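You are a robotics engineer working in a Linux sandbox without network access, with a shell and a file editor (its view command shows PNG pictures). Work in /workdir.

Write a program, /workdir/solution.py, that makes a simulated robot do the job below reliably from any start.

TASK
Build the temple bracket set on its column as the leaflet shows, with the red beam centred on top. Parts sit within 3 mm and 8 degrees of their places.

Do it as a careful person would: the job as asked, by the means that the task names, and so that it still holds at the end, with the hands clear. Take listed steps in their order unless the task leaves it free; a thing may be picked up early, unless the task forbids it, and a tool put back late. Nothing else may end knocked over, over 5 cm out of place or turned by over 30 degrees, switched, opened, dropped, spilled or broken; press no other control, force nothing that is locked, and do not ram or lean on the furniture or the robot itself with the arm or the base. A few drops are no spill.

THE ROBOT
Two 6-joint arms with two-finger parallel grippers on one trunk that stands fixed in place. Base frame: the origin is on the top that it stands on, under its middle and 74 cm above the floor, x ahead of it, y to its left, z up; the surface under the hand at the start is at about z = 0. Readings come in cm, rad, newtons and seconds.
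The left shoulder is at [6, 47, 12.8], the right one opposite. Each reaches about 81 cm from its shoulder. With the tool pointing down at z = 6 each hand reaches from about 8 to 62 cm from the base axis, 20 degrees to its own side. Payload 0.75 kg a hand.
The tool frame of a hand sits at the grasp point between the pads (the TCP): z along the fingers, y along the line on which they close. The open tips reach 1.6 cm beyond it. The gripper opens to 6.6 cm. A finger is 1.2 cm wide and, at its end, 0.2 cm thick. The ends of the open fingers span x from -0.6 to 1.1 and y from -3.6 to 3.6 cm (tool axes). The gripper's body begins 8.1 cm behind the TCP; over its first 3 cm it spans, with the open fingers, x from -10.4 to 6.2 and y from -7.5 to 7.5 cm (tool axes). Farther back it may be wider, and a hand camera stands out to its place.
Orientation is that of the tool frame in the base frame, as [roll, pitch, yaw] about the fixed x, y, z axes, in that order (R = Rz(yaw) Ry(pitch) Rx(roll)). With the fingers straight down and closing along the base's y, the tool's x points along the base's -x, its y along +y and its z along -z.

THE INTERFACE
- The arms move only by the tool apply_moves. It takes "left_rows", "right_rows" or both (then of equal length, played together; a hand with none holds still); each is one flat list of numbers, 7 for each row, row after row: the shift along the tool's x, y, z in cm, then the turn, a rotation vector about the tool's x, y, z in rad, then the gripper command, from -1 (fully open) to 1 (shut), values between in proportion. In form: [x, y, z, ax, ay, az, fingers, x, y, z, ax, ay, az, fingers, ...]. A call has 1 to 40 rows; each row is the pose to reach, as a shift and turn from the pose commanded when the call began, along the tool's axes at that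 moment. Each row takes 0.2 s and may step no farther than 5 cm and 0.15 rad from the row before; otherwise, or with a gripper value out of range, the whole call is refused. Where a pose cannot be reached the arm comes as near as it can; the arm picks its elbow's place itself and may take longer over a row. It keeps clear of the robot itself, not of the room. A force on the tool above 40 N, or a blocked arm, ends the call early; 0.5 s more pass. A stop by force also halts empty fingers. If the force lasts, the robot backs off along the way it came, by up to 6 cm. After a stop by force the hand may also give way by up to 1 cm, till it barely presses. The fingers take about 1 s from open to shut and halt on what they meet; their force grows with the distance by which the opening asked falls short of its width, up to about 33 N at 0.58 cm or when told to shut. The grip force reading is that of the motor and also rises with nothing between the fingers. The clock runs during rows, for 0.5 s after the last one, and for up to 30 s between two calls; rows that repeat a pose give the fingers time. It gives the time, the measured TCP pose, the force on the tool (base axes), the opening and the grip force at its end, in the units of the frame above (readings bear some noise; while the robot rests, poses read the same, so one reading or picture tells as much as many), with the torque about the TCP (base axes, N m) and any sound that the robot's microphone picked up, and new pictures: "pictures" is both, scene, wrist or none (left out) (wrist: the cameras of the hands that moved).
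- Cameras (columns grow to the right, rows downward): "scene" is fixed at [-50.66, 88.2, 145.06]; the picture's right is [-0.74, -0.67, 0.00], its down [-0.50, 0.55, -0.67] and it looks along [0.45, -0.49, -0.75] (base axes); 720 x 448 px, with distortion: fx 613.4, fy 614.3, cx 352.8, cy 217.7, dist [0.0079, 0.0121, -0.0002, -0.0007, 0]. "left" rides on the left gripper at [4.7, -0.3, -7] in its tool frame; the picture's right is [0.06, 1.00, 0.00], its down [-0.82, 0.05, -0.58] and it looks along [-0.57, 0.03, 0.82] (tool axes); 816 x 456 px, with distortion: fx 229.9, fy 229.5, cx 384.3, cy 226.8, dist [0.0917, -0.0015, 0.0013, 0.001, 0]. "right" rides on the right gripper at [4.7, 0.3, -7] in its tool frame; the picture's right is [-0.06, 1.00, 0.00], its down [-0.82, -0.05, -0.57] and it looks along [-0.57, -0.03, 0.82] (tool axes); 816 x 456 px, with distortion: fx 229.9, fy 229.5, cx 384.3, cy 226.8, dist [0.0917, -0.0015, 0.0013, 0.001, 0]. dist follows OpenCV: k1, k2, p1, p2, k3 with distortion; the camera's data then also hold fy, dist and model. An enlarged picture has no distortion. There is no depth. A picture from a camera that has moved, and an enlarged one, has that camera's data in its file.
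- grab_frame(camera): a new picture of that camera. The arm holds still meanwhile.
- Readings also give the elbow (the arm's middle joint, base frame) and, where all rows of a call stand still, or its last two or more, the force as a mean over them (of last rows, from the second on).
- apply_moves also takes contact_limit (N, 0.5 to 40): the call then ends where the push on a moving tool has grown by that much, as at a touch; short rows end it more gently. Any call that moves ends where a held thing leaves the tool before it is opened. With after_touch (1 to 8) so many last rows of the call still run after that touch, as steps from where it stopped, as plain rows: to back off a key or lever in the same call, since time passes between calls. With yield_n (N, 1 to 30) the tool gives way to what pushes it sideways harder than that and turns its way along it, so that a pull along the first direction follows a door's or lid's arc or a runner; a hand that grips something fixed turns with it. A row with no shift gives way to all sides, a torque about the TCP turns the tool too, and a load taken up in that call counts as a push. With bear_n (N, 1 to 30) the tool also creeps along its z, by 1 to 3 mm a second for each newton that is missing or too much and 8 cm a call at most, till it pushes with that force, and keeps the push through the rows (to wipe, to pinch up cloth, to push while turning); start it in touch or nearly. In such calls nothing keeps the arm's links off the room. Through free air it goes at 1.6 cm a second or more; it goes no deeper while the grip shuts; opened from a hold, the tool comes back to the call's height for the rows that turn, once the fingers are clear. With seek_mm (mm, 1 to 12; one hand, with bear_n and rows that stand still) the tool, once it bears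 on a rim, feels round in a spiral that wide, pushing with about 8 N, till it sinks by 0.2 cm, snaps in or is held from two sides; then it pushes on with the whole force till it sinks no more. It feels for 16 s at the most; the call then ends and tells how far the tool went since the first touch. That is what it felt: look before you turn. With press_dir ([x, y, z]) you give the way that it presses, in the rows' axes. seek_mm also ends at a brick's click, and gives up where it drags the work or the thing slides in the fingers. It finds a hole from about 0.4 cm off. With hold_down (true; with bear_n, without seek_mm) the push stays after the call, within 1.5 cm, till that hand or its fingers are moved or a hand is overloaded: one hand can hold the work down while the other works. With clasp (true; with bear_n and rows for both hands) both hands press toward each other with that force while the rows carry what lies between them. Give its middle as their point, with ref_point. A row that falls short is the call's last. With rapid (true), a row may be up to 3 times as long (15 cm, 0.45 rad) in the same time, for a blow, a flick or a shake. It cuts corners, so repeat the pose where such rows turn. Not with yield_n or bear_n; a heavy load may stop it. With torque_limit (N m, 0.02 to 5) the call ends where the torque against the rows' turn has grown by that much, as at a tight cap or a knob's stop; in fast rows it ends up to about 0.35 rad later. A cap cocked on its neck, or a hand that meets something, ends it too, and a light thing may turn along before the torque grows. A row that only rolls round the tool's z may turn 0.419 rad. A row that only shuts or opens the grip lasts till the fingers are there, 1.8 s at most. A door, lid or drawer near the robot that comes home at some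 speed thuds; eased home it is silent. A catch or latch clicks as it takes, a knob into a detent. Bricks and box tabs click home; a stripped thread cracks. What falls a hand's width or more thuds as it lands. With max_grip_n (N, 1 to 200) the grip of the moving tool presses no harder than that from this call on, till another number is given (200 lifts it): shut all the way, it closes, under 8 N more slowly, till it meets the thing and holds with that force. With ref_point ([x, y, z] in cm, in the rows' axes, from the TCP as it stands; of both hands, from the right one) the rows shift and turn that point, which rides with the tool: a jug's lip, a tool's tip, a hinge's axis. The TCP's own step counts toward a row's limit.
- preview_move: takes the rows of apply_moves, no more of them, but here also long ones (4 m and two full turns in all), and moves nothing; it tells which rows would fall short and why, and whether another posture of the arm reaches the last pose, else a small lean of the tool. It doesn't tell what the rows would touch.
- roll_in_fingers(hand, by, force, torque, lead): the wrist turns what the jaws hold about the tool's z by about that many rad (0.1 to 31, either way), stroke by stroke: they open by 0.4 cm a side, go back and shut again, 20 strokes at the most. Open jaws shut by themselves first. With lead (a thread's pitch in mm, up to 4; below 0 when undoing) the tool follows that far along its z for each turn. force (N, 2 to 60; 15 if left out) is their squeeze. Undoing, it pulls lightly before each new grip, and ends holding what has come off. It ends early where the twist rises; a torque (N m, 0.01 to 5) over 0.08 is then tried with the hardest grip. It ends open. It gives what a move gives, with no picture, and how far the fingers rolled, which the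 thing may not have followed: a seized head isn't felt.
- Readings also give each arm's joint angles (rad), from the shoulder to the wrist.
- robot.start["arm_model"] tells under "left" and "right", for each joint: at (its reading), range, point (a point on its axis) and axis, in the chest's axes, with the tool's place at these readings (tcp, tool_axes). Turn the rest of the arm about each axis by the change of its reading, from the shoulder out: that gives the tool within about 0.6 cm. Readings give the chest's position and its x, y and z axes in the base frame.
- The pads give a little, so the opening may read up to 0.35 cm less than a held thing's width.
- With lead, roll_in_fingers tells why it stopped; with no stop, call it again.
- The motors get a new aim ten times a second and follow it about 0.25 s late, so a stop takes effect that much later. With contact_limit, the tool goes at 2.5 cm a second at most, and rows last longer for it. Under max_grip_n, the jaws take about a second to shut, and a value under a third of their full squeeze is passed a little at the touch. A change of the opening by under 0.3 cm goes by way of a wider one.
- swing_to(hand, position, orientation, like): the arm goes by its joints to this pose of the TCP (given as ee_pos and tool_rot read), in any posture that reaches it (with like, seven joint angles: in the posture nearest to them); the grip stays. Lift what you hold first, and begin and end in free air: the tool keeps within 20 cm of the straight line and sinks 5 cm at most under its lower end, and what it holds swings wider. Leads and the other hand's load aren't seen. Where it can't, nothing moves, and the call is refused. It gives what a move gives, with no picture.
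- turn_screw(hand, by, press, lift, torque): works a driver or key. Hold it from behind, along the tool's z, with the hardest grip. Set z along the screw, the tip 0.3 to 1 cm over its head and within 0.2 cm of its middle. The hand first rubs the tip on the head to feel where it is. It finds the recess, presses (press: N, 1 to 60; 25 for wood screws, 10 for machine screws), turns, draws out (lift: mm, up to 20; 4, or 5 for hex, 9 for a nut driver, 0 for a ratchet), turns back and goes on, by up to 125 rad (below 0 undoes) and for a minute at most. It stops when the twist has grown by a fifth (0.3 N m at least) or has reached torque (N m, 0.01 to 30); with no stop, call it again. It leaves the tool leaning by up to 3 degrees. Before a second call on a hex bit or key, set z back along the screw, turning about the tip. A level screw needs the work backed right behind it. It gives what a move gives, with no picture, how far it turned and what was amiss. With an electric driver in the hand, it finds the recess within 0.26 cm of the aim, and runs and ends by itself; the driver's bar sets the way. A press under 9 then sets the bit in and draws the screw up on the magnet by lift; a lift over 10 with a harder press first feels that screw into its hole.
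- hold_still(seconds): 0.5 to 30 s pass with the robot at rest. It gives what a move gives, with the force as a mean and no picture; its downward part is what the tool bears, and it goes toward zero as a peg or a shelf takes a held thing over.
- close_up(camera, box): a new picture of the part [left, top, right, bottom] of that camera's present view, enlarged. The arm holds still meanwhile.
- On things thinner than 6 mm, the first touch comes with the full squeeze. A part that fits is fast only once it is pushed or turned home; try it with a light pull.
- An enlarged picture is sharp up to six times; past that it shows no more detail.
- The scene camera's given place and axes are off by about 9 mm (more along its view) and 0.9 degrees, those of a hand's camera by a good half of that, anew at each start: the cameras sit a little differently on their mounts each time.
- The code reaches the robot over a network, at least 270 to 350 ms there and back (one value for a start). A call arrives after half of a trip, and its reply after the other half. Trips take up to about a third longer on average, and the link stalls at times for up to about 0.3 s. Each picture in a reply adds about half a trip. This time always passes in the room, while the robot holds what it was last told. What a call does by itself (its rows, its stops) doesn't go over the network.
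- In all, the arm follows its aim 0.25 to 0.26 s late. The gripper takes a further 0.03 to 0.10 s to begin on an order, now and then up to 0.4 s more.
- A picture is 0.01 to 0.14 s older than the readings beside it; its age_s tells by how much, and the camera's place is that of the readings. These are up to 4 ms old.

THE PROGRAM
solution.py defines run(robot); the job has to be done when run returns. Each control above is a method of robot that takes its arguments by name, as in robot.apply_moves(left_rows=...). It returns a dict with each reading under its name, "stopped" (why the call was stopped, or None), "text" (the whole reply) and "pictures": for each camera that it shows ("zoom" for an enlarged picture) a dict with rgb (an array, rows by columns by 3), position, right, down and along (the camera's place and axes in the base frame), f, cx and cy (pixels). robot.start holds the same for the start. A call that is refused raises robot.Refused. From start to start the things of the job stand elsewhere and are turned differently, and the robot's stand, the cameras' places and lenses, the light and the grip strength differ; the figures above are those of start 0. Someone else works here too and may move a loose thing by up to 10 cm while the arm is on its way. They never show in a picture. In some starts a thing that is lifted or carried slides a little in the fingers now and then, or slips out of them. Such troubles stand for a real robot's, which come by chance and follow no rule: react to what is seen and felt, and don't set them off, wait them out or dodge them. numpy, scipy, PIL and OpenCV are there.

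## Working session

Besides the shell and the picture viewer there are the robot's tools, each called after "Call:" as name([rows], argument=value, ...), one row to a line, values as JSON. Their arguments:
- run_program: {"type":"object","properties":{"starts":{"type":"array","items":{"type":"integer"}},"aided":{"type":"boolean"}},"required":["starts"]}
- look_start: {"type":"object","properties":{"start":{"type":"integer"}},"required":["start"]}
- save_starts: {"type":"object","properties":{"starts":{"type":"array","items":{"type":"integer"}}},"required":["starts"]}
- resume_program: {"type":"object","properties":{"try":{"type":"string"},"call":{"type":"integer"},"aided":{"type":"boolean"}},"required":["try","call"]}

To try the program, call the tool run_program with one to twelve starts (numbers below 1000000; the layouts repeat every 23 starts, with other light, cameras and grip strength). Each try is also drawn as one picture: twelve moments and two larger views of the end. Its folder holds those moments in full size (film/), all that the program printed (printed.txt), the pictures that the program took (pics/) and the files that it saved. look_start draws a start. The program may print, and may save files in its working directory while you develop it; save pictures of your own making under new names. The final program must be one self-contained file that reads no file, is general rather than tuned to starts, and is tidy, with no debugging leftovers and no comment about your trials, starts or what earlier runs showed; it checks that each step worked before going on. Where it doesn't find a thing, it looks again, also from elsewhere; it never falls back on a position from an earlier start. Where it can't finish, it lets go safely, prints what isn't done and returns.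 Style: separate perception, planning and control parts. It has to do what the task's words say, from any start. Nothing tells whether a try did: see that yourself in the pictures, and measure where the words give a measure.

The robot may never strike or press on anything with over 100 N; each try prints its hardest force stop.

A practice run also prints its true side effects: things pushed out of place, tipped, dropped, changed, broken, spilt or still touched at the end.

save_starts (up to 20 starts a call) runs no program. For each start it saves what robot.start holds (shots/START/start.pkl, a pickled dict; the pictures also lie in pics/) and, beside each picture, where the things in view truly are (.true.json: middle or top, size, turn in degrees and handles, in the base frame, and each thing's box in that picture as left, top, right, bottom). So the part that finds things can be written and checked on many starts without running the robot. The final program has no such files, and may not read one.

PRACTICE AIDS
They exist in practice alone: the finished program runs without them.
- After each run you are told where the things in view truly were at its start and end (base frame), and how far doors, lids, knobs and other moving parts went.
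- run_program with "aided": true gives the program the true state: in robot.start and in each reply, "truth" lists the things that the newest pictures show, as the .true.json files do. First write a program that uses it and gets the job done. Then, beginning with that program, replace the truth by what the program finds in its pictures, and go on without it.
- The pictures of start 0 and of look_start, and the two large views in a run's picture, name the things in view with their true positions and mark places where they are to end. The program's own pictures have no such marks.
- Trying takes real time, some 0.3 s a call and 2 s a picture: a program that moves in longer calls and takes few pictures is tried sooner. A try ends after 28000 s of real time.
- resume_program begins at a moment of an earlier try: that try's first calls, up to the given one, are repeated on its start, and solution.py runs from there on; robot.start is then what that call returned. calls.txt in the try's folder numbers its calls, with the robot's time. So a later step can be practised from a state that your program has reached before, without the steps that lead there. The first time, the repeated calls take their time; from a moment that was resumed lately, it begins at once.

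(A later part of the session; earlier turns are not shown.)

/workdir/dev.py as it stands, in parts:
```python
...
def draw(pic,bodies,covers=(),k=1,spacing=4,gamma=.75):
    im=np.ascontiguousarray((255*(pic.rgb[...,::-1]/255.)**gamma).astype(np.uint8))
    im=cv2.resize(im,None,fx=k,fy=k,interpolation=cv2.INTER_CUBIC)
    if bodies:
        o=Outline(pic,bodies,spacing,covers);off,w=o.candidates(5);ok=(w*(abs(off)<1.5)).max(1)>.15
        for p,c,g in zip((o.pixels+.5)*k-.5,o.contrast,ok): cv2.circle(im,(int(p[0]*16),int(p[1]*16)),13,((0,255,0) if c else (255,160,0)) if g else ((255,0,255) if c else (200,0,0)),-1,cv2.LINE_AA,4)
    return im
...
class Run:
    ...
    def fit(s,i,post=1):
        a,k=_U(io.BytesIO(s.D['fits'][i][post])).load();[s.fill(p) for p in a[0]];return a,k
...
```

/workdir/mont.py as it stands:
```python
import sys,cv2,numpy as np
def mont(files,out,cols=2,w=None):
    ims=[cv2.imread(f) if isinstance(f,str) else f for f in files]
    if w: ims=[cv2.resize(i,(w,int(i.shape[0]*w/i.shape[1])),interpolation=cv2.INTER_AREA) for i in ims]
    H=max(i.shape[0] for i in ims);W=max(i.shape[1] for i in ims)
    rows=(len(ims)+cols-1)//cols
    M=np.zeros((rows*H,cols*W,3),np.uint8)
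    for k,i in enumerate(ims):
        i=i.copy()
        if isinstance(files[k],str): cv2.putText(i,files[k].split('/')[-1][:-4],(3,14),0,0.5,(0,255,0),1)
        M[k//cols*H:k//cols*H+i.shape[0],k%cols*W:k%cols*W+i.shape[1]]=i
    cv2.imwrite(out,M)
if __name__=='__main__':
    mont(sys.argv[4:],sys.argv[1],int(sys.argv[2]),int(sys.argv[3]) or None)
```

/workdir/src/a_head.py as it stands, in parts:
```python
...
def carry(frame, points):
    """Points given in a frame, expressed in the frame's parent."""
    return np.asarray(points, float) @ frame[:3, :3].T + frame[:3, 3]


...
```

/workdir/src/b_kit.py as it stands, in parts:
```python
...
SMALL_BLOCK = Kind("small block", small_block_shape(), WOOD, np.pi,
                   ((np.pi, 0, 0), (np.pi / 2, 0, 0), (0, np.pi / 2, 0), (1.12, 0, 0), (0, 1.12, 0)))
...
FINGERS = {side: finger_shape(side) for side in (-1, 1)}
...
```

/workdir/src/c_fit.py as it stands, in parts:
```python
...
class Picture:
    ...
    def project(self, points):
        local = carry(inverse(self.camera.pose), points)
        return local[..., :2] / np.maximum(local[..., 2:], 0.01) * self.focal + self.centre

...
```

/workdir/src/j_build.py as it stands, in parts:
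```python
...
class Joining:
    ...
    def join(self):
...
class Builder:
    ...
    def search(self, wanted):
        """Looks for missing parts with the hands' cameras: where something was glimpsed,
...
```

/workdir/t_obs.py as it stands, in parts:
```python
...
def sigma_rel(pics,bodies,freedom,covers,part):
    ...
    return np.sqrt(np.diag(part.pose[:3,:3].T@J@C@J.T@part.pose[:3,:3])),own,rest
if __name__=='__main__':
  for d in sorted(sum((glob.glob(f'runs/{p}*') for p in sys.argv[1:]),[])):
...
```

```bash
cd /workdir && export OMP_NUM_THREADS=1 OPENBLAS_NUM_THREADS=1; cat > t_obs2.py <<'E'
from t_obs import *
import copy
ims=[]
for name,f in [('040_start212',131),('040_start218',318),('039_start207',385),('040_start216',341),('039_start204',320),('040_start220',269),('039_start209',131),('040_start213',307),('040_start219',379)]:
    R=Run(name);a,k=R.fit(f);part=a[1][-1]
    out=[sigma_rel(a[0],a[1],a[2],a[3],part)]
    p=a[0][0]
    for top,bottom in [(0.17,0.83),(0.3,0.96)]:
        q=copy.copy(p);q.centre=p.centre-(0,top/0.66*p.size[1])
        out.append(sigma_rel([q,a[0][1]],a[1],a[2],a[3],part))
    fingers=[b for b in a[3] if b.parent is part.parent and b.shape in FINGERS.values()]
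    cov=[b for b in a[3] if b not in fingers]
    out.append(sigma_rel(a[0],fingers+a[1],a[2],cov,part))
    print(name,*['%.3f %.3f %.3f %s |'%(*o[0],np.array(o[2])) for o in out])
    im=draw(a[0][1],fingers+[part],cov+a[1][:-1],k=3,spacing=3,gamma=.6);c=(a[0][1].project(carry(part.parent.pose,np.array([0,0,-1.])))*3).astype(int)
    im=cv2.copyMakeBorder(im,300,300,300,300,0);ims.append(im[c[1]+50:c[1]+550,c[0]+50:c[0]+550])
mont(ims,'v/a.png',3,500)
E
python3 t_obs2.py
```

```text
040_start212 0.099 0.074 0.156 [ 81 370] | 0.054 0.058 0.130 [195 370] | 0.046 0.057 0.125 [227 370] | 0.099 0.074 0.152 [114 370] |
040_start218 0.088 0.065 0.098 [108 617] | 0.129 0.075 0.174 [ 43 617] | 0.606 0.606 0.600 [  0 617] | 0.087 0.065 0.097 [155 617] |
039_start207 0.048 0.064 0.090 [163 597] | 0.045 0.057 0.077 [236 597] | 0.059 0.057 0.079 [227 597] | 0.048 0.064 0.089 [214 597] |
040_start216 0.095 0.103 0.082 [111 327] | 0.109 0.108 0.098 [ 60 327] | 0.606 0.606 0.600 [  0 327] | 0.094 0.103 0.081 [159 327] |
039_start204 0.086 0.055 0.080 [106 557] | 0.057 0.051 0.056 [227 557] | 0.053 0.051 0.056 [270 557] | 0.082 0.055 0.080 [150 559] |
040_start220 0.061 0.052 0.073 [154 366] | 0.051 0.050 0.055 [211 366] | 0.084 0.057 0.105 [160 366] | 0.060 0.051 0.072 [170 378] |
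039_start209 0.046 0.051 0.065 [108 406] | 0.040 0.049 0.055 [221 406] | 0.038 0.048 0.055 [254 406] | 0.044 0.049 0.062 [145 413] |
040_start213 0.049 0.061 0.064 [107 610] | 0.062 0.072 0.099 [ 40 610] | 0.162 0.375 0.451 [  0 610] | 0.048 0.059 0.063 [146 616] |
040_start219 0.049 0.087 0.052 [118 473] | 0.047 0.084 0.047 [238 473] | 0.045 0.083 0.045 [282 473] | 0.047 0.086 0.050 [148 491] |
```

View /workdir/v/a.png

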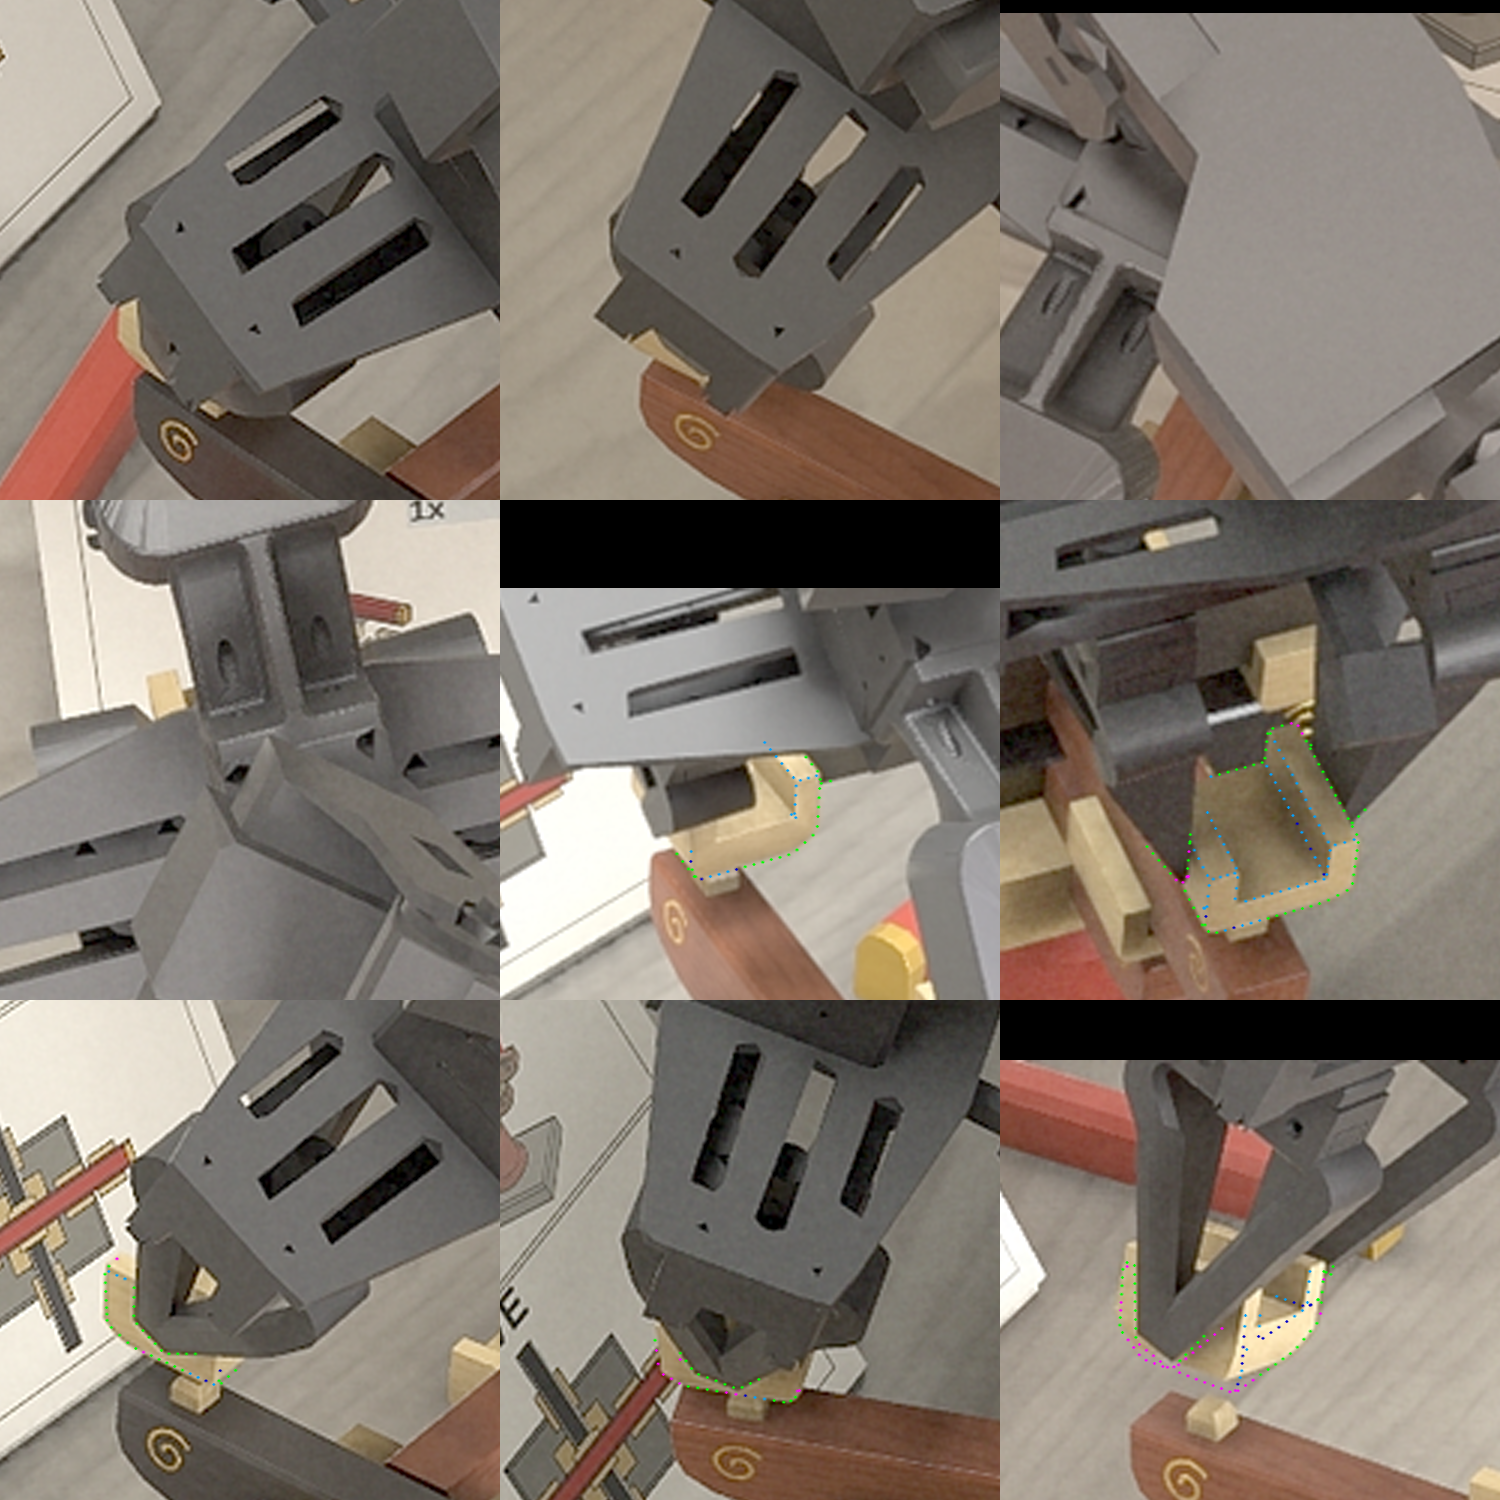

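```bash
cd /workdir && export OMP_NUM_THREADS=1 OPENBLAS_NUM_THREADS=1; cat > t_side.py <<'E'
from dev import *
import re
for d in sorted(sum((glob.glob(f'runs/{p}*') for p in sys.argv[1:]),[])):
    R=Run(os.path.basename(d));L=open(d+'/log.txt').read().split('\n');step=None;out=[]
    for i,l in enumerate(L):
        if 'TAKE' in l: lean=re.search(r'lean (\S+)',l)[1]
        if 'INSERT' in l: step=l.split()[3];out=[]
        m=re.search(r' fit(\d+) p \d+ \d+ ',l)
        if m: last=int(m[1])
        if '  off [' in l and 'slip' in l:
            a,k=R.fit(last);f=last
            if len(a)>4 and a[4]==1: f=last-2;a,k=R.fit(f)
            part=a[1][-1]
            m=fit(a[0][1:],[part],{part:np.zeros(6)},a[3]+a[1][:-1])[part]
            out.append((f,m.samples,m.border,float(re.search(r'off \[\S+ \S+ (\S+)\|',l)[1])))
        if 'INSPECT' in l:
            bad=sum(s>=10 and b<.6 for f,s,b,h in out)
            print(os.path.basename(d),step,'lean',lean,'bad',bad,'of',len(out),' '.join('#%d %d:%.2f@%.1f'%o for o in out[:7]))
E
(python3 t_side.py 039 > o1.txt &  python3 t_side.py 040 > o2.txt; wait); cat o1.txt o2.txt | wc -l; cat o1.txt o2.txt | awk '$6>0' | sort -k6 -g -r | head -40; cat bench.sh t_bench.py
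```

```text
303
040_start222 3 lean 10 bad 17 of 36 #101 100:0.38@6.4 #106 96:0.42@3.8 #111 97:0.43@3.0 #114 93:0.36@1.9 #117 89:0.46@1.6 #120 82:0.42@1.3 #123 78:0.39@1.3
039_start201 3 lean -10 bad 11 of 18 #90 114:0.71@5.7 #93 112:0.56@3.7 #98 113:0.59@2.7 #101 109:0.62@1.9 #104 104:0.59@1.6 #107 95:0.67@1.2 #110 100:0.69@1.4
040_start219 9 lean 20 bad 10 of 12 #288 92:0.39@6.2 #291 92:0.58@3.8 #294 93:0.53@3.0 #297 94:0.53@2.8 #300 96:0.49@2.9 #303 89:0.41@2.0 #306 87:0.44@1.7
039_start209 13 lean 0 bad 9 of 9 #342 133:0.30@3.6 #345 135:0.33@1.9 #348 134:0.32@1.4 #351 133:0.28@1.4 #354 134:0.29@1.4 #357 133:0.29@1.4 #360 122:0.32@0.6
039_start203 3 lean -10 bad 9 of 10 #74 79:0.42@5.7 #77 78:0.46@3.7 #80 76:0.38@2.8 #83 76:0.45@2.1 #86 75:0.50@1.7 #89 72:0.52@1.4 #92 68:0.45@1.2
040_start218 9 lean -30 bad 8 of 10 #237 29:0.23@5.4 #244 27:0.23@3.5 #249 21:0.25@2.9 #254 20:0.22@2.0 #259 19:0.18@1.5 #264 25:0.20@1.4 #269 23:0.22@1.4
040_start218 3 lean -30 bad 8 of 11 #67 27:0.39@5.8 #70 30:0.65@3.5 #73 29:0.47@3.2 #76 28:0.42@2.0 #79 24:0.27@1.5 #82 24:0.54@1.4 #85 28:0.52@1.2
040_start215 3 lean 10 bad 8 of 10 #60 35:0.38@5.8 #63 31:0.41@3.0 #66 32:0.40@3.1 #69 32:0.35@2.8 #72 33:0.38@1.9 #75 32:0.40@1.6 #78 32:0.49@1.3
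039_start209 9 lean 0 bad 8 of 10 #242 115:0.51@5.3 #245 116:0.46@3.5 #248 121:0.43@2.9 #251 116:0.41@2.1 #254 110:0.42@1.5 #257 105:0.41@1.2 #260 106:0.39@1.3
039_start209 3 lean 0 bad 8 of 11 #62 95:0.44@5.6 #65 95:0.43@3.6 #68 96:0.47@3.0 #71 96:0.47@2.8 #74 93:0.44@2.1 #77 92:0.50@1.7 #80 91:0.46@1.3
039_start206 9 lean 10 bad 8 of 13 #239 117:0.44@5.5 #242 119:0.45@3.7 #245 120:0.47@2.9 #248 121:0.42@2.1 #251 112:0.45@1.6 #256 105:0.51@1.2 #259 106:0.49@1.3
039_start205 13 lean -20 bad 8 of 8 #383 115:0.48@3.8 #386 115:0.47@2.1 #389 116:0.51@1.2 #392 116:0.45@1.2 #395 117:0.46@1.3 #398 96:0.47@0.6 #401 95:0.38@0.1
039_start203 2 lean 0 bad 8 of 8 #40 78:0.31@4.2 #45 78:0.45@2.4 #48 79:0.41@1.9 #53 82:0.37@1.8 #56 80:0.36@2.0 #59 70:0.44@0.9 #62 73:0.41@0.5
040_start219 4 lean -20 bad 7 of 8 #147 38:0.40@4.0 #150 37:0.62@1.6 #153 35:0.43@1.0 #156 34:0.48@1.0 #159 35:0.51@0.9 #164 34:0.54@0.9 #167 36:0.41@0.3
040_start216 13 lean 30 bad 7 of 8 #410 101:0.57@3.9 #415 107:0.47@2.0 #418 106:0.52@1.3 #421 106:0.51@1.2 #424 106:0.52@1.4 #427 103:0.59@0.3 #430 105:0.61@0.2
039_start210 13 lean 10 bad 7 of 7 #360 132:0.55@3.9 #363 129:0.55@2.0 #366 130:0.52@1.2 #369 131:0.52@1.3 #372 109:0.50@0.6 #375 102:0.45@0.1 #378 102:0.45@0.1
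039_start206 13 lean 20 bad 7 of 9 #375 118:0.83@3.8 #378 114:0.82@2.0 #381 113:0.23@1.2 #384 113:0.23@1.4 #387 113:0.21@1.3 #390 113:0.18@1.1 #393 111:0.21@1.4
039_start202 9 lean 0 bad 7 of 9 #236 113:0.41@6.1 #239 111:0.47@4.0 #242 111:0.49@2.9 #245 104:0.52@2.0 #248 104:0.48@1.6 #251 85:0.46@1.3 #254 67:0.51@0.7
039_start202 13 lean -10 bad 7 of 7 #342 108:0.47@4.3 #345 121:0.50@2.0 #348 117:0.42@1.4 #351 117:0.47@1.3 #354 111:0.39@0.7 #357 106:0.38@0.1 #360 105:0.38@0.1
040_start218 8 lean 40 bad 6 of 7 #208 119:0.54@5.0 #213 120:0.44@2.1 #216 106:0.57@1.2 #219 95:0.55@0.6 #222 94:0.55@0.2 #225 95:0.58@0.1 #228 95:0.63@0.1
040_start215 8 lean 20 bad 6 of 6 #187 156:0.44@4.1 #190 151:0.43@1.7 #193 150:0.42@1.4 #196 123:0.44@0.6 #199 114:0.39@0.0 #202 113:0.37@0.2
040_start215 13 lean 30 bad 6 of 6 #325 173:0.31@3.8 #328 170:0.33@1.9 #331 168:0.31@1.4 #334 138:0.26@0.5 #337 137:0.41@0.1 #340 136:0.41@0.1
040_start213 8 lean 0 bad 6 of 6 #214 155:0.40@4.0 #219 153:0.38@2.1 #222 151:0.41@1.3 #227 131:0.44@0.4 #232 123:0.44@0.1 #237 120:0.45@0.2
039_start210 8 lean 30 bad 6 of 8 #210 91:0.69@4.2 #213 89:0.58@2.2 #216 91:0.53@1.2 #221 91:0.58@1.4 #226 92:0.52@1.4 #231 78:0.56@0.4 #236 77:0.60@0.3
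039_start208 12 lean -10 bad 6 of 6 #308 30:0.33@3.8 #311 27:0.48@1.6 #314 31:0.46@0.8 #317 29:0.46@0.9 #320 31:0.46@0.9 #323 25:0.45@0.1
039_start206 8 lean 10 bad 6 of 6 #211 106:0.38@3.3 #214 106:0.44@2.0 #217 94:0.43@1.4 #220 95:0.38@1.2 #223 81:0.31@0.3 #226 79:0.58@0.1
039_start205 3 lean 20 bad 6 of 12 #81 68:0.65@6.0 #84 66:0.61@3.6 #87 71:0.58@2.9 #90 71:0.57@2.8 #93 71:0.62@2.8 #96 68:0.60@2.0 #99 71:0.54@1.5
039_start201 7 lean -10 bad 6 of 6 #247 41:0.36@4.4 #250 35:0.29@1.6 #253 33:0.36@1.0 #256 35:0.45@1.0 #259 32:0.44@1.1 #262 29:0.39@0.2
040_start216 3 lean 10 bad 5 of 11 #77 97:0.56@6.0 #80 95:0.69@3.5 #83 96:0.64@2.8 #86 95:0.61@2.1 #89 92:0.56@1.5 #92 84:0.55@1.2 #95 92:0.58@1.4
039_start210 12 lean -20 bad 5 of 5 #335 37:0.28@3.9 #338 32:0.35@1.4 #341 34:0.34@1.0 #344 37:0.29@0.9 #347 32:0.35@0.1
039_start203 7 lean -10 bad 5 of 5 #221 30:0.42@3.8 #226 26:0.55@1.7 #231 31:0.46@1.0 #236 31:0.46@1.0 #243 28:0.54@0.1
039_start201 6 lean -10 bad 5 of 7 #212 40:0.39@3.8 #215 29:0.57@1.7 #220 32:0.65@0.9 #223 33:0.58@0.9 #226 36:0.66@0.9 #229 30:0.51@1.0 #232 26:0.45@0.0
040_start219 12 lean 20 bad 4 of 17 #372 26:0.38@3.6 #377 27:0.36@1.8 #384 22:0.85@1.0 #389 23:0.75@0.8 #394 21:0.79@1.0 #401 24:0.29@0.2 #408 21:0.89@0.9
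040_start214 6 lean 10 bad 4 of 4 #162 27:0.50@3.3 #167 23:0.59@1.7 #172 25:0.49@1.0 #177 28:0.14@0.0
040_start214 5 lean -10 bad 4 of 5 #137 37:0.59@4.1 #140 36:0.64@1.9 #143 35:0.58@1.0 #146 37:0.54@1.0 #149 36:0.40@0.2
039_start207 13 lean 0 bad 4 of 7 #415 84:0.61@3.9 #418 86:0.61@2.0 #421 87:0.62@1.3 #424 86:0.40@1.4 #427 76:0.51@0.5 #430 76:0.36@0.2 #433 71:0.37@0.2
039_start205 12 lean 10 bad 4 of 7 #354 17:0.37@3.7 #357 17:0.69@1.4 #360 15:0.46@0.8 #363 17:0.48@0.9 #366 19:0.72@1.1 #369 17:0.63@0.9 #372 17:0.53@0.1
039_start203 5 lean 0 bad 4 of 9 #139 36:0.73@3.8 #142 32:0.65@1.7 #145 34:0.66@1.0 #148 34:0.67@1.0 #151 35:0.68@1.0 #154 35:0.59@0.7 #157 33:0.56@1.2
039_start201 11 lean 30 bad 4 of 5 #366 34:0.52@3.1 #369 35:0.46@1.8 #372 42:0.56@0.8 #377 39:0.63@0.9 #382 42:0.56@0.1
040_start222 5 lean -20 bad 3 of 4 #253 22:0.37@4.0 #256 16:0.75@1.6 #259 20:0.56@1.0 #262 19:0.49@-0.0
t=$1;shift;python3 t_bench.py $t 0 "$@" & python3 t_bench.py $t 1 "$@"; wait
"""t_bench.py tag half runs...: re-runs logged finds; t_bench.py cmp a b: compares"""
from dev import *
def nm(p): return ''.join(w[0] for w in p.kind.name.split())
def label(p,T):
    for j,t in enumerate(T):
        if t.kind is p.kind and apart(p,t)<4.5 and not fallen(p.pose) and abs(wrap(yaw_of(p.pose)-yaw_of(t.pose),t.kind.period))<.3: return j
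    return -1 if any(t.kind is p.kind and apart(p,t)<4.5 for t in T) else -2
if sys.argv[1]=='cmp':
    D=[{k:v for f in glob.glob(f'light/b_{t}_*.pkl') for k,v in pickle.load(open(f,'rb')).items()} for t in sys.argv[2:4]]
    keys=sorted(set(D[0])&set(D[1]));tot=0
    for run in sorted({k[0] for k in keys}):
        o=[]
        for d in D:
            V=[(k[2],*x) for k in keys if k[0]==run for x in d[k]];ok=[v for v in V if v[2]>(.65 if v[0]=='scene' else .8)]
            o.append([sum(v[1]>=0 and v[0]=='scene' for v in ok),sum(v[1]>=0 and v[0]!='scene' for v in ok),sum(v[1]==-1 for v in ok),sum(v[1]==-2 for v in ok)])
        tot=tot+np.array(o)
        if np.abs(np.diff(o,axis=0)).max()>1: print(run,*o)
    print('scene ok, hand ok, wrong attitude, other',*tot)
    if len(sys.argv)>4:
        for k in keys:
            for x in D[1][k]:
                th=(.65 if k[2]=='scene' else .8)
                if x[0]==-2 and x[1]>th and not any(y[1]>th and y[2]==x[2] and length(y[3]-x[3])<3 for y in D[0][k]): print(k,'%.2f'%x[1],*x[2:])
else:
    out={}
    for d in sorted(x for g in sys.argv[3:] for x in glob.glob('runs/'+g+'*'))[int(sys.argv[2])::2]:
        R=Run(d[5:]);T=true_parts(int(d.split('start')[1]));n=0
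        for i in range(len(R.D['pics'])):
            try: a=findargs(R,i)
            except Exception: continue
            if isinstance(a['kinds'],Kind) or (a['picture'].name=='scene' and i>3): continue
            if (n:=n+1)>18: break
            f=find_parts(**a);out[d[5:],i,a['picture'].name]=[(label(p,T),f[p],nm(p),p.middle.round(1),round(np.degrees(tilt_of(p.pose)))) for p in distinct(f,.4)]
    pickle.dump(out,open(f'light/b_{sys.argv[1]}_{sys.argv[2]}{sys.argv[3]}.pkl','wb'))
```

```bash
cd /workdir && export OMP_NUM_THREADS=1 OPENBLAS_NUM_THREADS=1; cat > side_show.py <<'E'
from dev import *
def tile(pic,bodies,covers,part,k=None):
    k=k or (4 if part.kind is SMALL_BLOCK else 2)
    im=draw(pic,bodies,covers,k=k,spacing=3,gamma=.6);c=(pic.project(part.middle)*k).astype(int)
    im=cv2.copyMakeBorder(im,300,300,300,300,0);return im[c[1]+50:c[1]+550,c[0]+50:c[0]+550].copy()
if __name__=='__main__':
    ims=[]
    for x in sys.argv[1:]:
        name,f=x.split(':');R=Run(name);a,k=R.fit(int(f));ims.append(tile(a[0][1],a[1],a[3],a[1][-1]));cv2.putText(ims[-1],x,(4,22),0,.7,(0,255,255),2)
    mont(ims,'v/a.png',3,500)
E
python3 side_show.py 040_start222:106 039_start209:345 039_start203:45 039_start206:381 040_start215:190 039_start210:338 039_start201:250 039_start208:311 040_start219:153
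```

```text
(no output)
```

View /workdir/v/a.png

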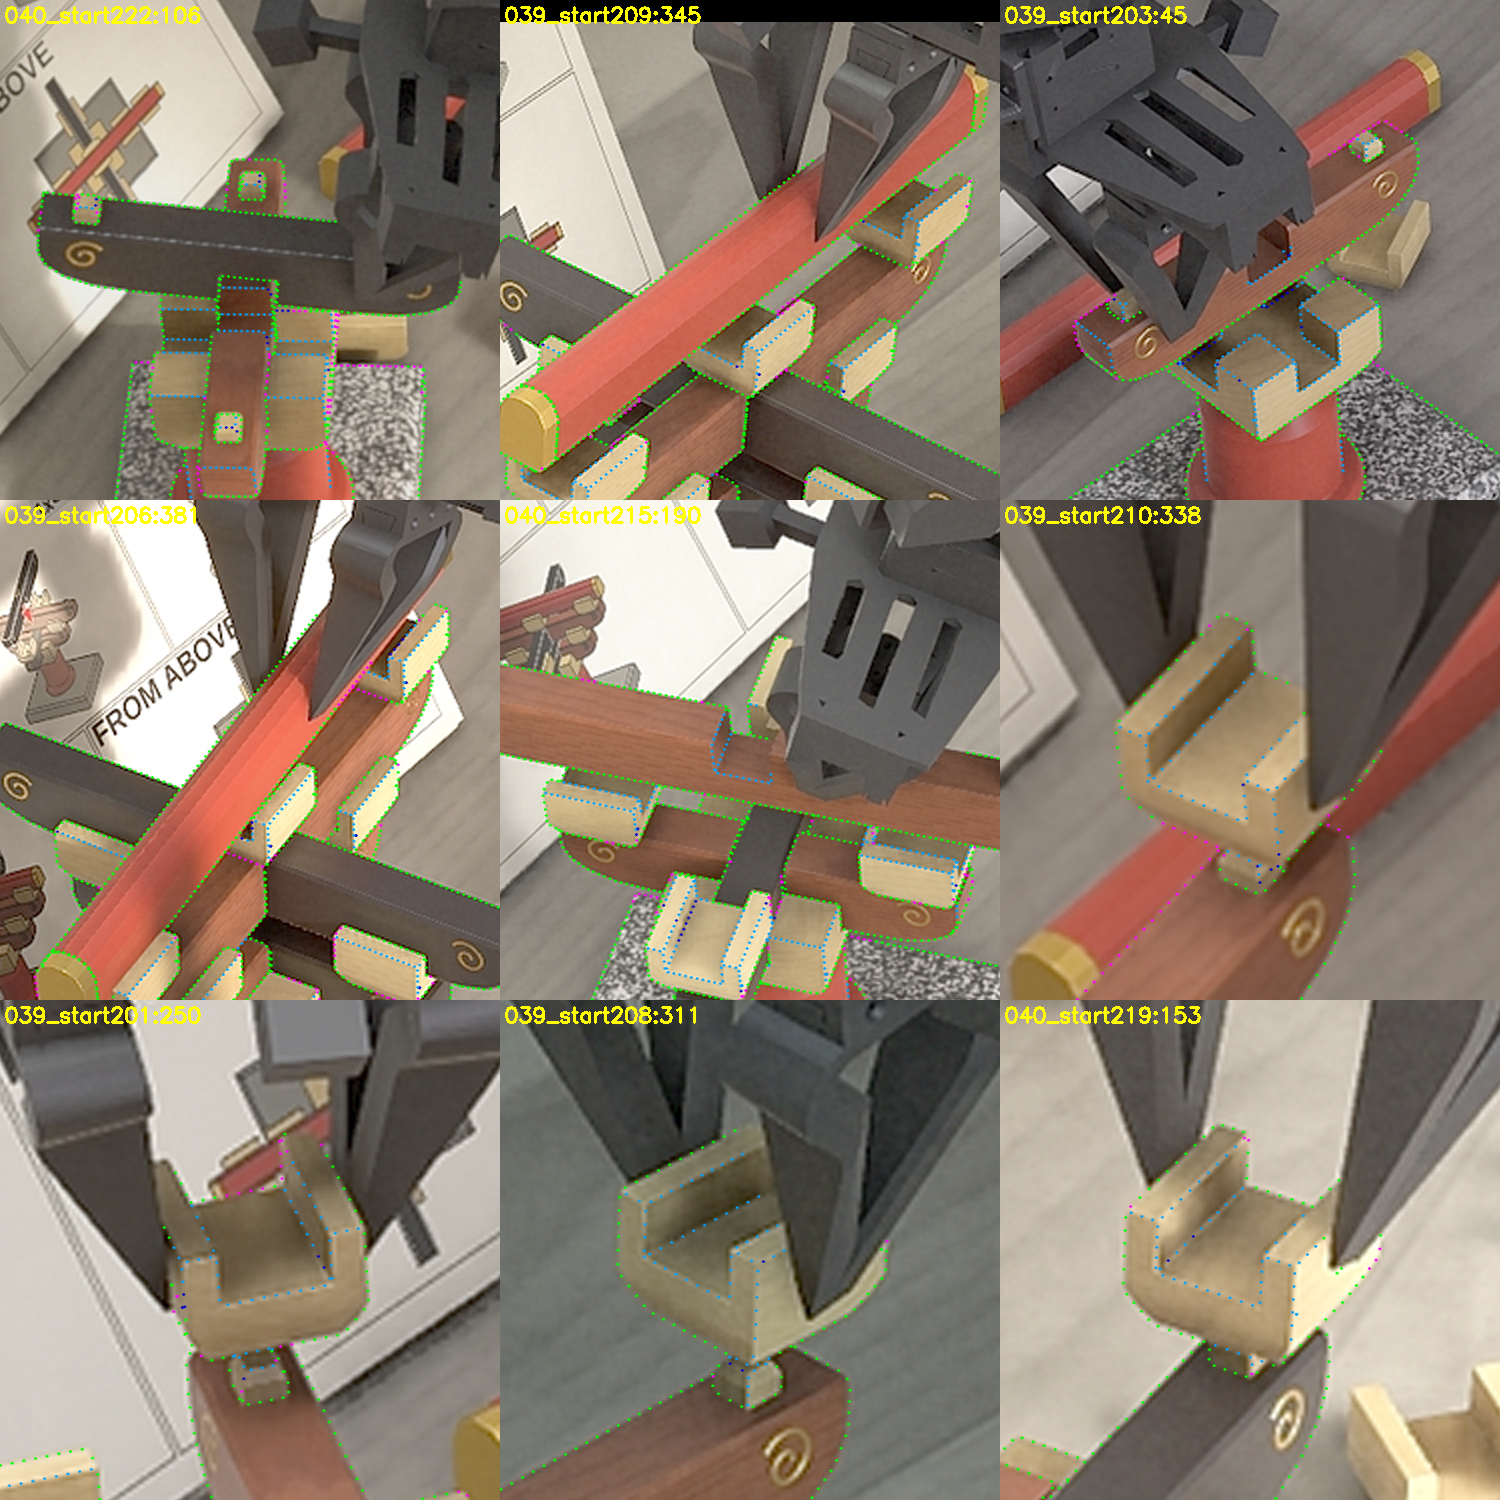

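```bash
cd /workdir && export OMP_NUM_THREADS=1 OPENBLAS_NUM_THREADS=1; sed -i 's/part=a\[1\]\[-1\]$/part=a[1][-1];part.expected=None/' t_side.py
(python3 t_side.py 039 > o1.txt &  python3 t_side.py 040 > o2.txt; wait); cat o1.txt o2.txt | wc -l; cat o1.txt o2.txt | awk '$6>0' | sort -k6 -g -r | head -30
```

```text
303
040_start218 9 lean -30 bad 8 of 10 #237 30:0.22@5.4 #244 24:0.29@3.5 #249 24:0.22@2.9 #254 20:0.22@2.0 #259 24:0.21@1.5 #264 21:0.25@1.4 #269 25:0.17@1.4
040_start219 12 lean 20 bad 4 of 17 #372 30:0.44@3.6 #377 26:0.34@1.8 #384 21:0.89@1.0 #389 23:0.71@0.8 #394 21:0.74@1.0 #401 23:0.26@0.2 #408 20:0.89@0.9
040_start218 3 lean -30 bad 4 of 11 #67 31:0.55@5.8 #70 29:0.67@3.5 #73 30:0.62@3.2 #76 28:0.55@2.0 #79 27:0.51@1.5 #82 22:0.68@1.4 #85 21:0.73@1.2
040_start221 7 lean -10 bad 3 of 4 #209 43:0.26@3.4 #214 35:0.35@1.7 #219 36:0.54@1.0 #224 36:0.74@0.1
040_start221 12 lean 10 bad 3 of 13 #362 21:0.42@3.4 #367 17:1.00@1.8 #370 21:0.90@1.1 #373 21:0.91@0.8 #376 21:0.91@0.8 #379 19:0.89@1.1 #386 20:0.20@0.3
040_start216 1 lean -20 bad 3 of 7 #9 0:0.00@4.0 #12 10:0.28@2.0 #15 13:0.00@1.3 #20 8:0.24@1.4 #23 5:0.38@1.4 #26 8:0.41@0.8 #29 13:0.28@0.1
040_start221 5 lean -10 bad 2 of 4 #165 45:0.68@4.0 #170 40:0.57@1.8 #175 40:0.55@1.2 #180 44:0.77@0.0
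040_start221 10 lean 0 bad 2 of 5 #316 27:0.73@3.3 #319 23:0.54@1.8 #322 18:0.67@1.0 #325 17:0.59@1.0 #330 27:0.93@0.0
040_start220 1 lean -20 bad 2 of 7 #9 33:0.76@4.3 #14 31:0.62@2.0 #19 35:0.71@1.5 #22 34:0.65@1.5 #27 32:0.54@1.4 #32 32:0.59@0.9 #37 31:0.65@0.3
040_start218 1 lean -20 bad 2 of 6 #8 12:0.83@4.6 #11 16:0.66@2.3 #16 16:0.66@1.4 #21 16:0.59@1.5 #26 16:0.66@0.9 #29 17:0.54@0.2
040_start205 5 lean -10 bad 2 of 4 #122 11:0.56@3.7 #127 11:0.47@1.7 #130 12:0.92@0.9 #133 13:0.69@0.1
039_start203 7 lean -10 bad 2 of 5 #221 28:0.43@3.8 #226 25:0.64@1.7 #231 30:0.64@1.0 #236 30:0.60@1.0 #243 28:0.70@0.1
039_start201 4 lean 0 bad 2 of 4 #162 31:0.51@4.0 #167 29:0.52@1.8 #172 29:0.75@1.0 #175 31:0.63@0.1
040_start214 10 lean -10 bad 1 of 7 #266 31:0.42@3.2 #271 37:0.97@1.6 #274 37:0.75@0.9 #277 36:0.81@1.0 #280 33:0.88@0.9 #283 35:0.92@0.9 #286 35:0.94@0.1
040_start213 7 lean -10 bad 1 of 4 #180 22:0.90@3.7 #183 16:0.87@1.8 #186 18:0.77@1.0 #189 16:0.55@0.1
040_start213 13 lean -10 bad 1 of 6 #389 182:0.52@3.5 #394 177:0.98@2.1 #397 176:0.98@1.3 #400 145:0.99@0.4 #403 146:0.98@0.2 #406 146:0.98@0.2
040_start213 12 lean -10 bad 1 of 8 #341 24:0.34@3.6 #348 30:0.87@1.9 #353 30:0.97@0.9 #358 31:0.67@0.8 #363 34:0.89@1.1 #368 33:0.88@1.1 #371 29:0.83@0.8
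040_start213 11 lean -20 bad 1 of 5 #302 15:0.93@3.2 #307 13:0.46@1.4 #312 15:0.72@1.0 #317 15:0.79@0.9 #322 16:0.63@0.1
040_start212 3 lean 0 bad 1 of 8 #66 72:0.56@6.1 #71 73:0.92@3.8 #74 74:0.95@2.9 #77 74:0.96@2.1 #80 72:0.97@1.5 #83 70:0.95@1.2 #86 73:0.93@0.9
039_start209 7 lean -10 bad 1 of 5 #179 39:0.41@2.9 #184 41:0.90@1.6 #187 41:0.91@1.1 #190 40:0.91@0.9 #195 43:0.87@0.2
039_start209 3 lean 0 bad 1 of 11 #62 90:0.98@5.6 #65 89:0.96@3.6 #68 91:0.97@3.0 #71 92:0.97@2.8 #74 89:0.88@2.1 #77 88:0.72@1.7 #80 87:0.53@1.3
039_start209 1 lean -20 bad 1 of 5 #8 53:0.20@3.5 #13 56:0.88@2.3 #16 57:0.93@1.6 #19 61:0.94@0.7 #22 62:0.89@0.1
039_start207 11 lean -40 bad 1 of 4 #350 16:0.60@3.9 #355 16:1.00@1.7 #360 15:0.69@1.0 #367 8:0.87@0.3
039_start206 3 lean 0 bad 1 of 8 #74 92:0.46@5.0 #79 94:1.00@3.8 #82 93:0.93@2.9 #85 91:0.88@2.1 #88 87:0.93@1.5 #91 86:0.90@1.3 #94 74:0.94@0.6
039_start206 13 lean 20 bad 1 of 9 #375 118:0.98@3.8 #378 115:0.94@2.0 #381 109:0.90@1.2 #384 117:0.88@1.4 #387 115:0.88@1.3 #390 115:0.87@1.1 #393 117:0.92@1.4
039_start206 10 lean -30 bad 1 of 6 #286 37:0.28@2.6 #291 38:0.94@1.7 #294 40:0.76@1.0 #297 40:0.87@0.8 #300 39:0.89@1.1 #303 44:0.82@0.0
039_start203 6 lean -10 bad 1 of 9 #174 31:0.50@4.6 #179 25:0.69@1.6 #184 29:0.69@1.0 #187 27:0.68@1.2 #192 30:0.68@0.8 #195 30:0.65@1.0 #200 31:0.65@0.9
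039_start202 12 lean 10 bad 1 of 5 #314 32:0.28@4.6 #319 19:0.95@1.9 #322 19:0.94@1.1 #325 21:0.95@1.0 #328 21:0.95@0.3
039_start201 2 lean 10 bad 1 of 7 #47 25:0.81@4.7 #50 32:0.68@2.4 #55 31:0.81@1.7 #60 30:0.79@1.7 #65 30:0.55@1.1 #70 29:0.60@0.5 #75 28:0.66@0.0
039_start201 10 lean -20 bad 1 of 6 #340 29:0.86@4.5 #343 28:0.54@1.8 #348 27:0.75@1.0 #351 27:0.72@1.0 #354 27:0.72@1.1 #357 27:0.96@0.2
```

```bash
cd /workdir && export OMP_NUM_THREADS=1 OPENBLAS_NUM_THREADS=1; python3 side_show.py 040_start218:249 040_start219:401 040_start221:214 040_start221:219 040_start221:386 040_start216:15 040_start221:175 040_start221:325 039_start201:167
```

```text
(no output)
```

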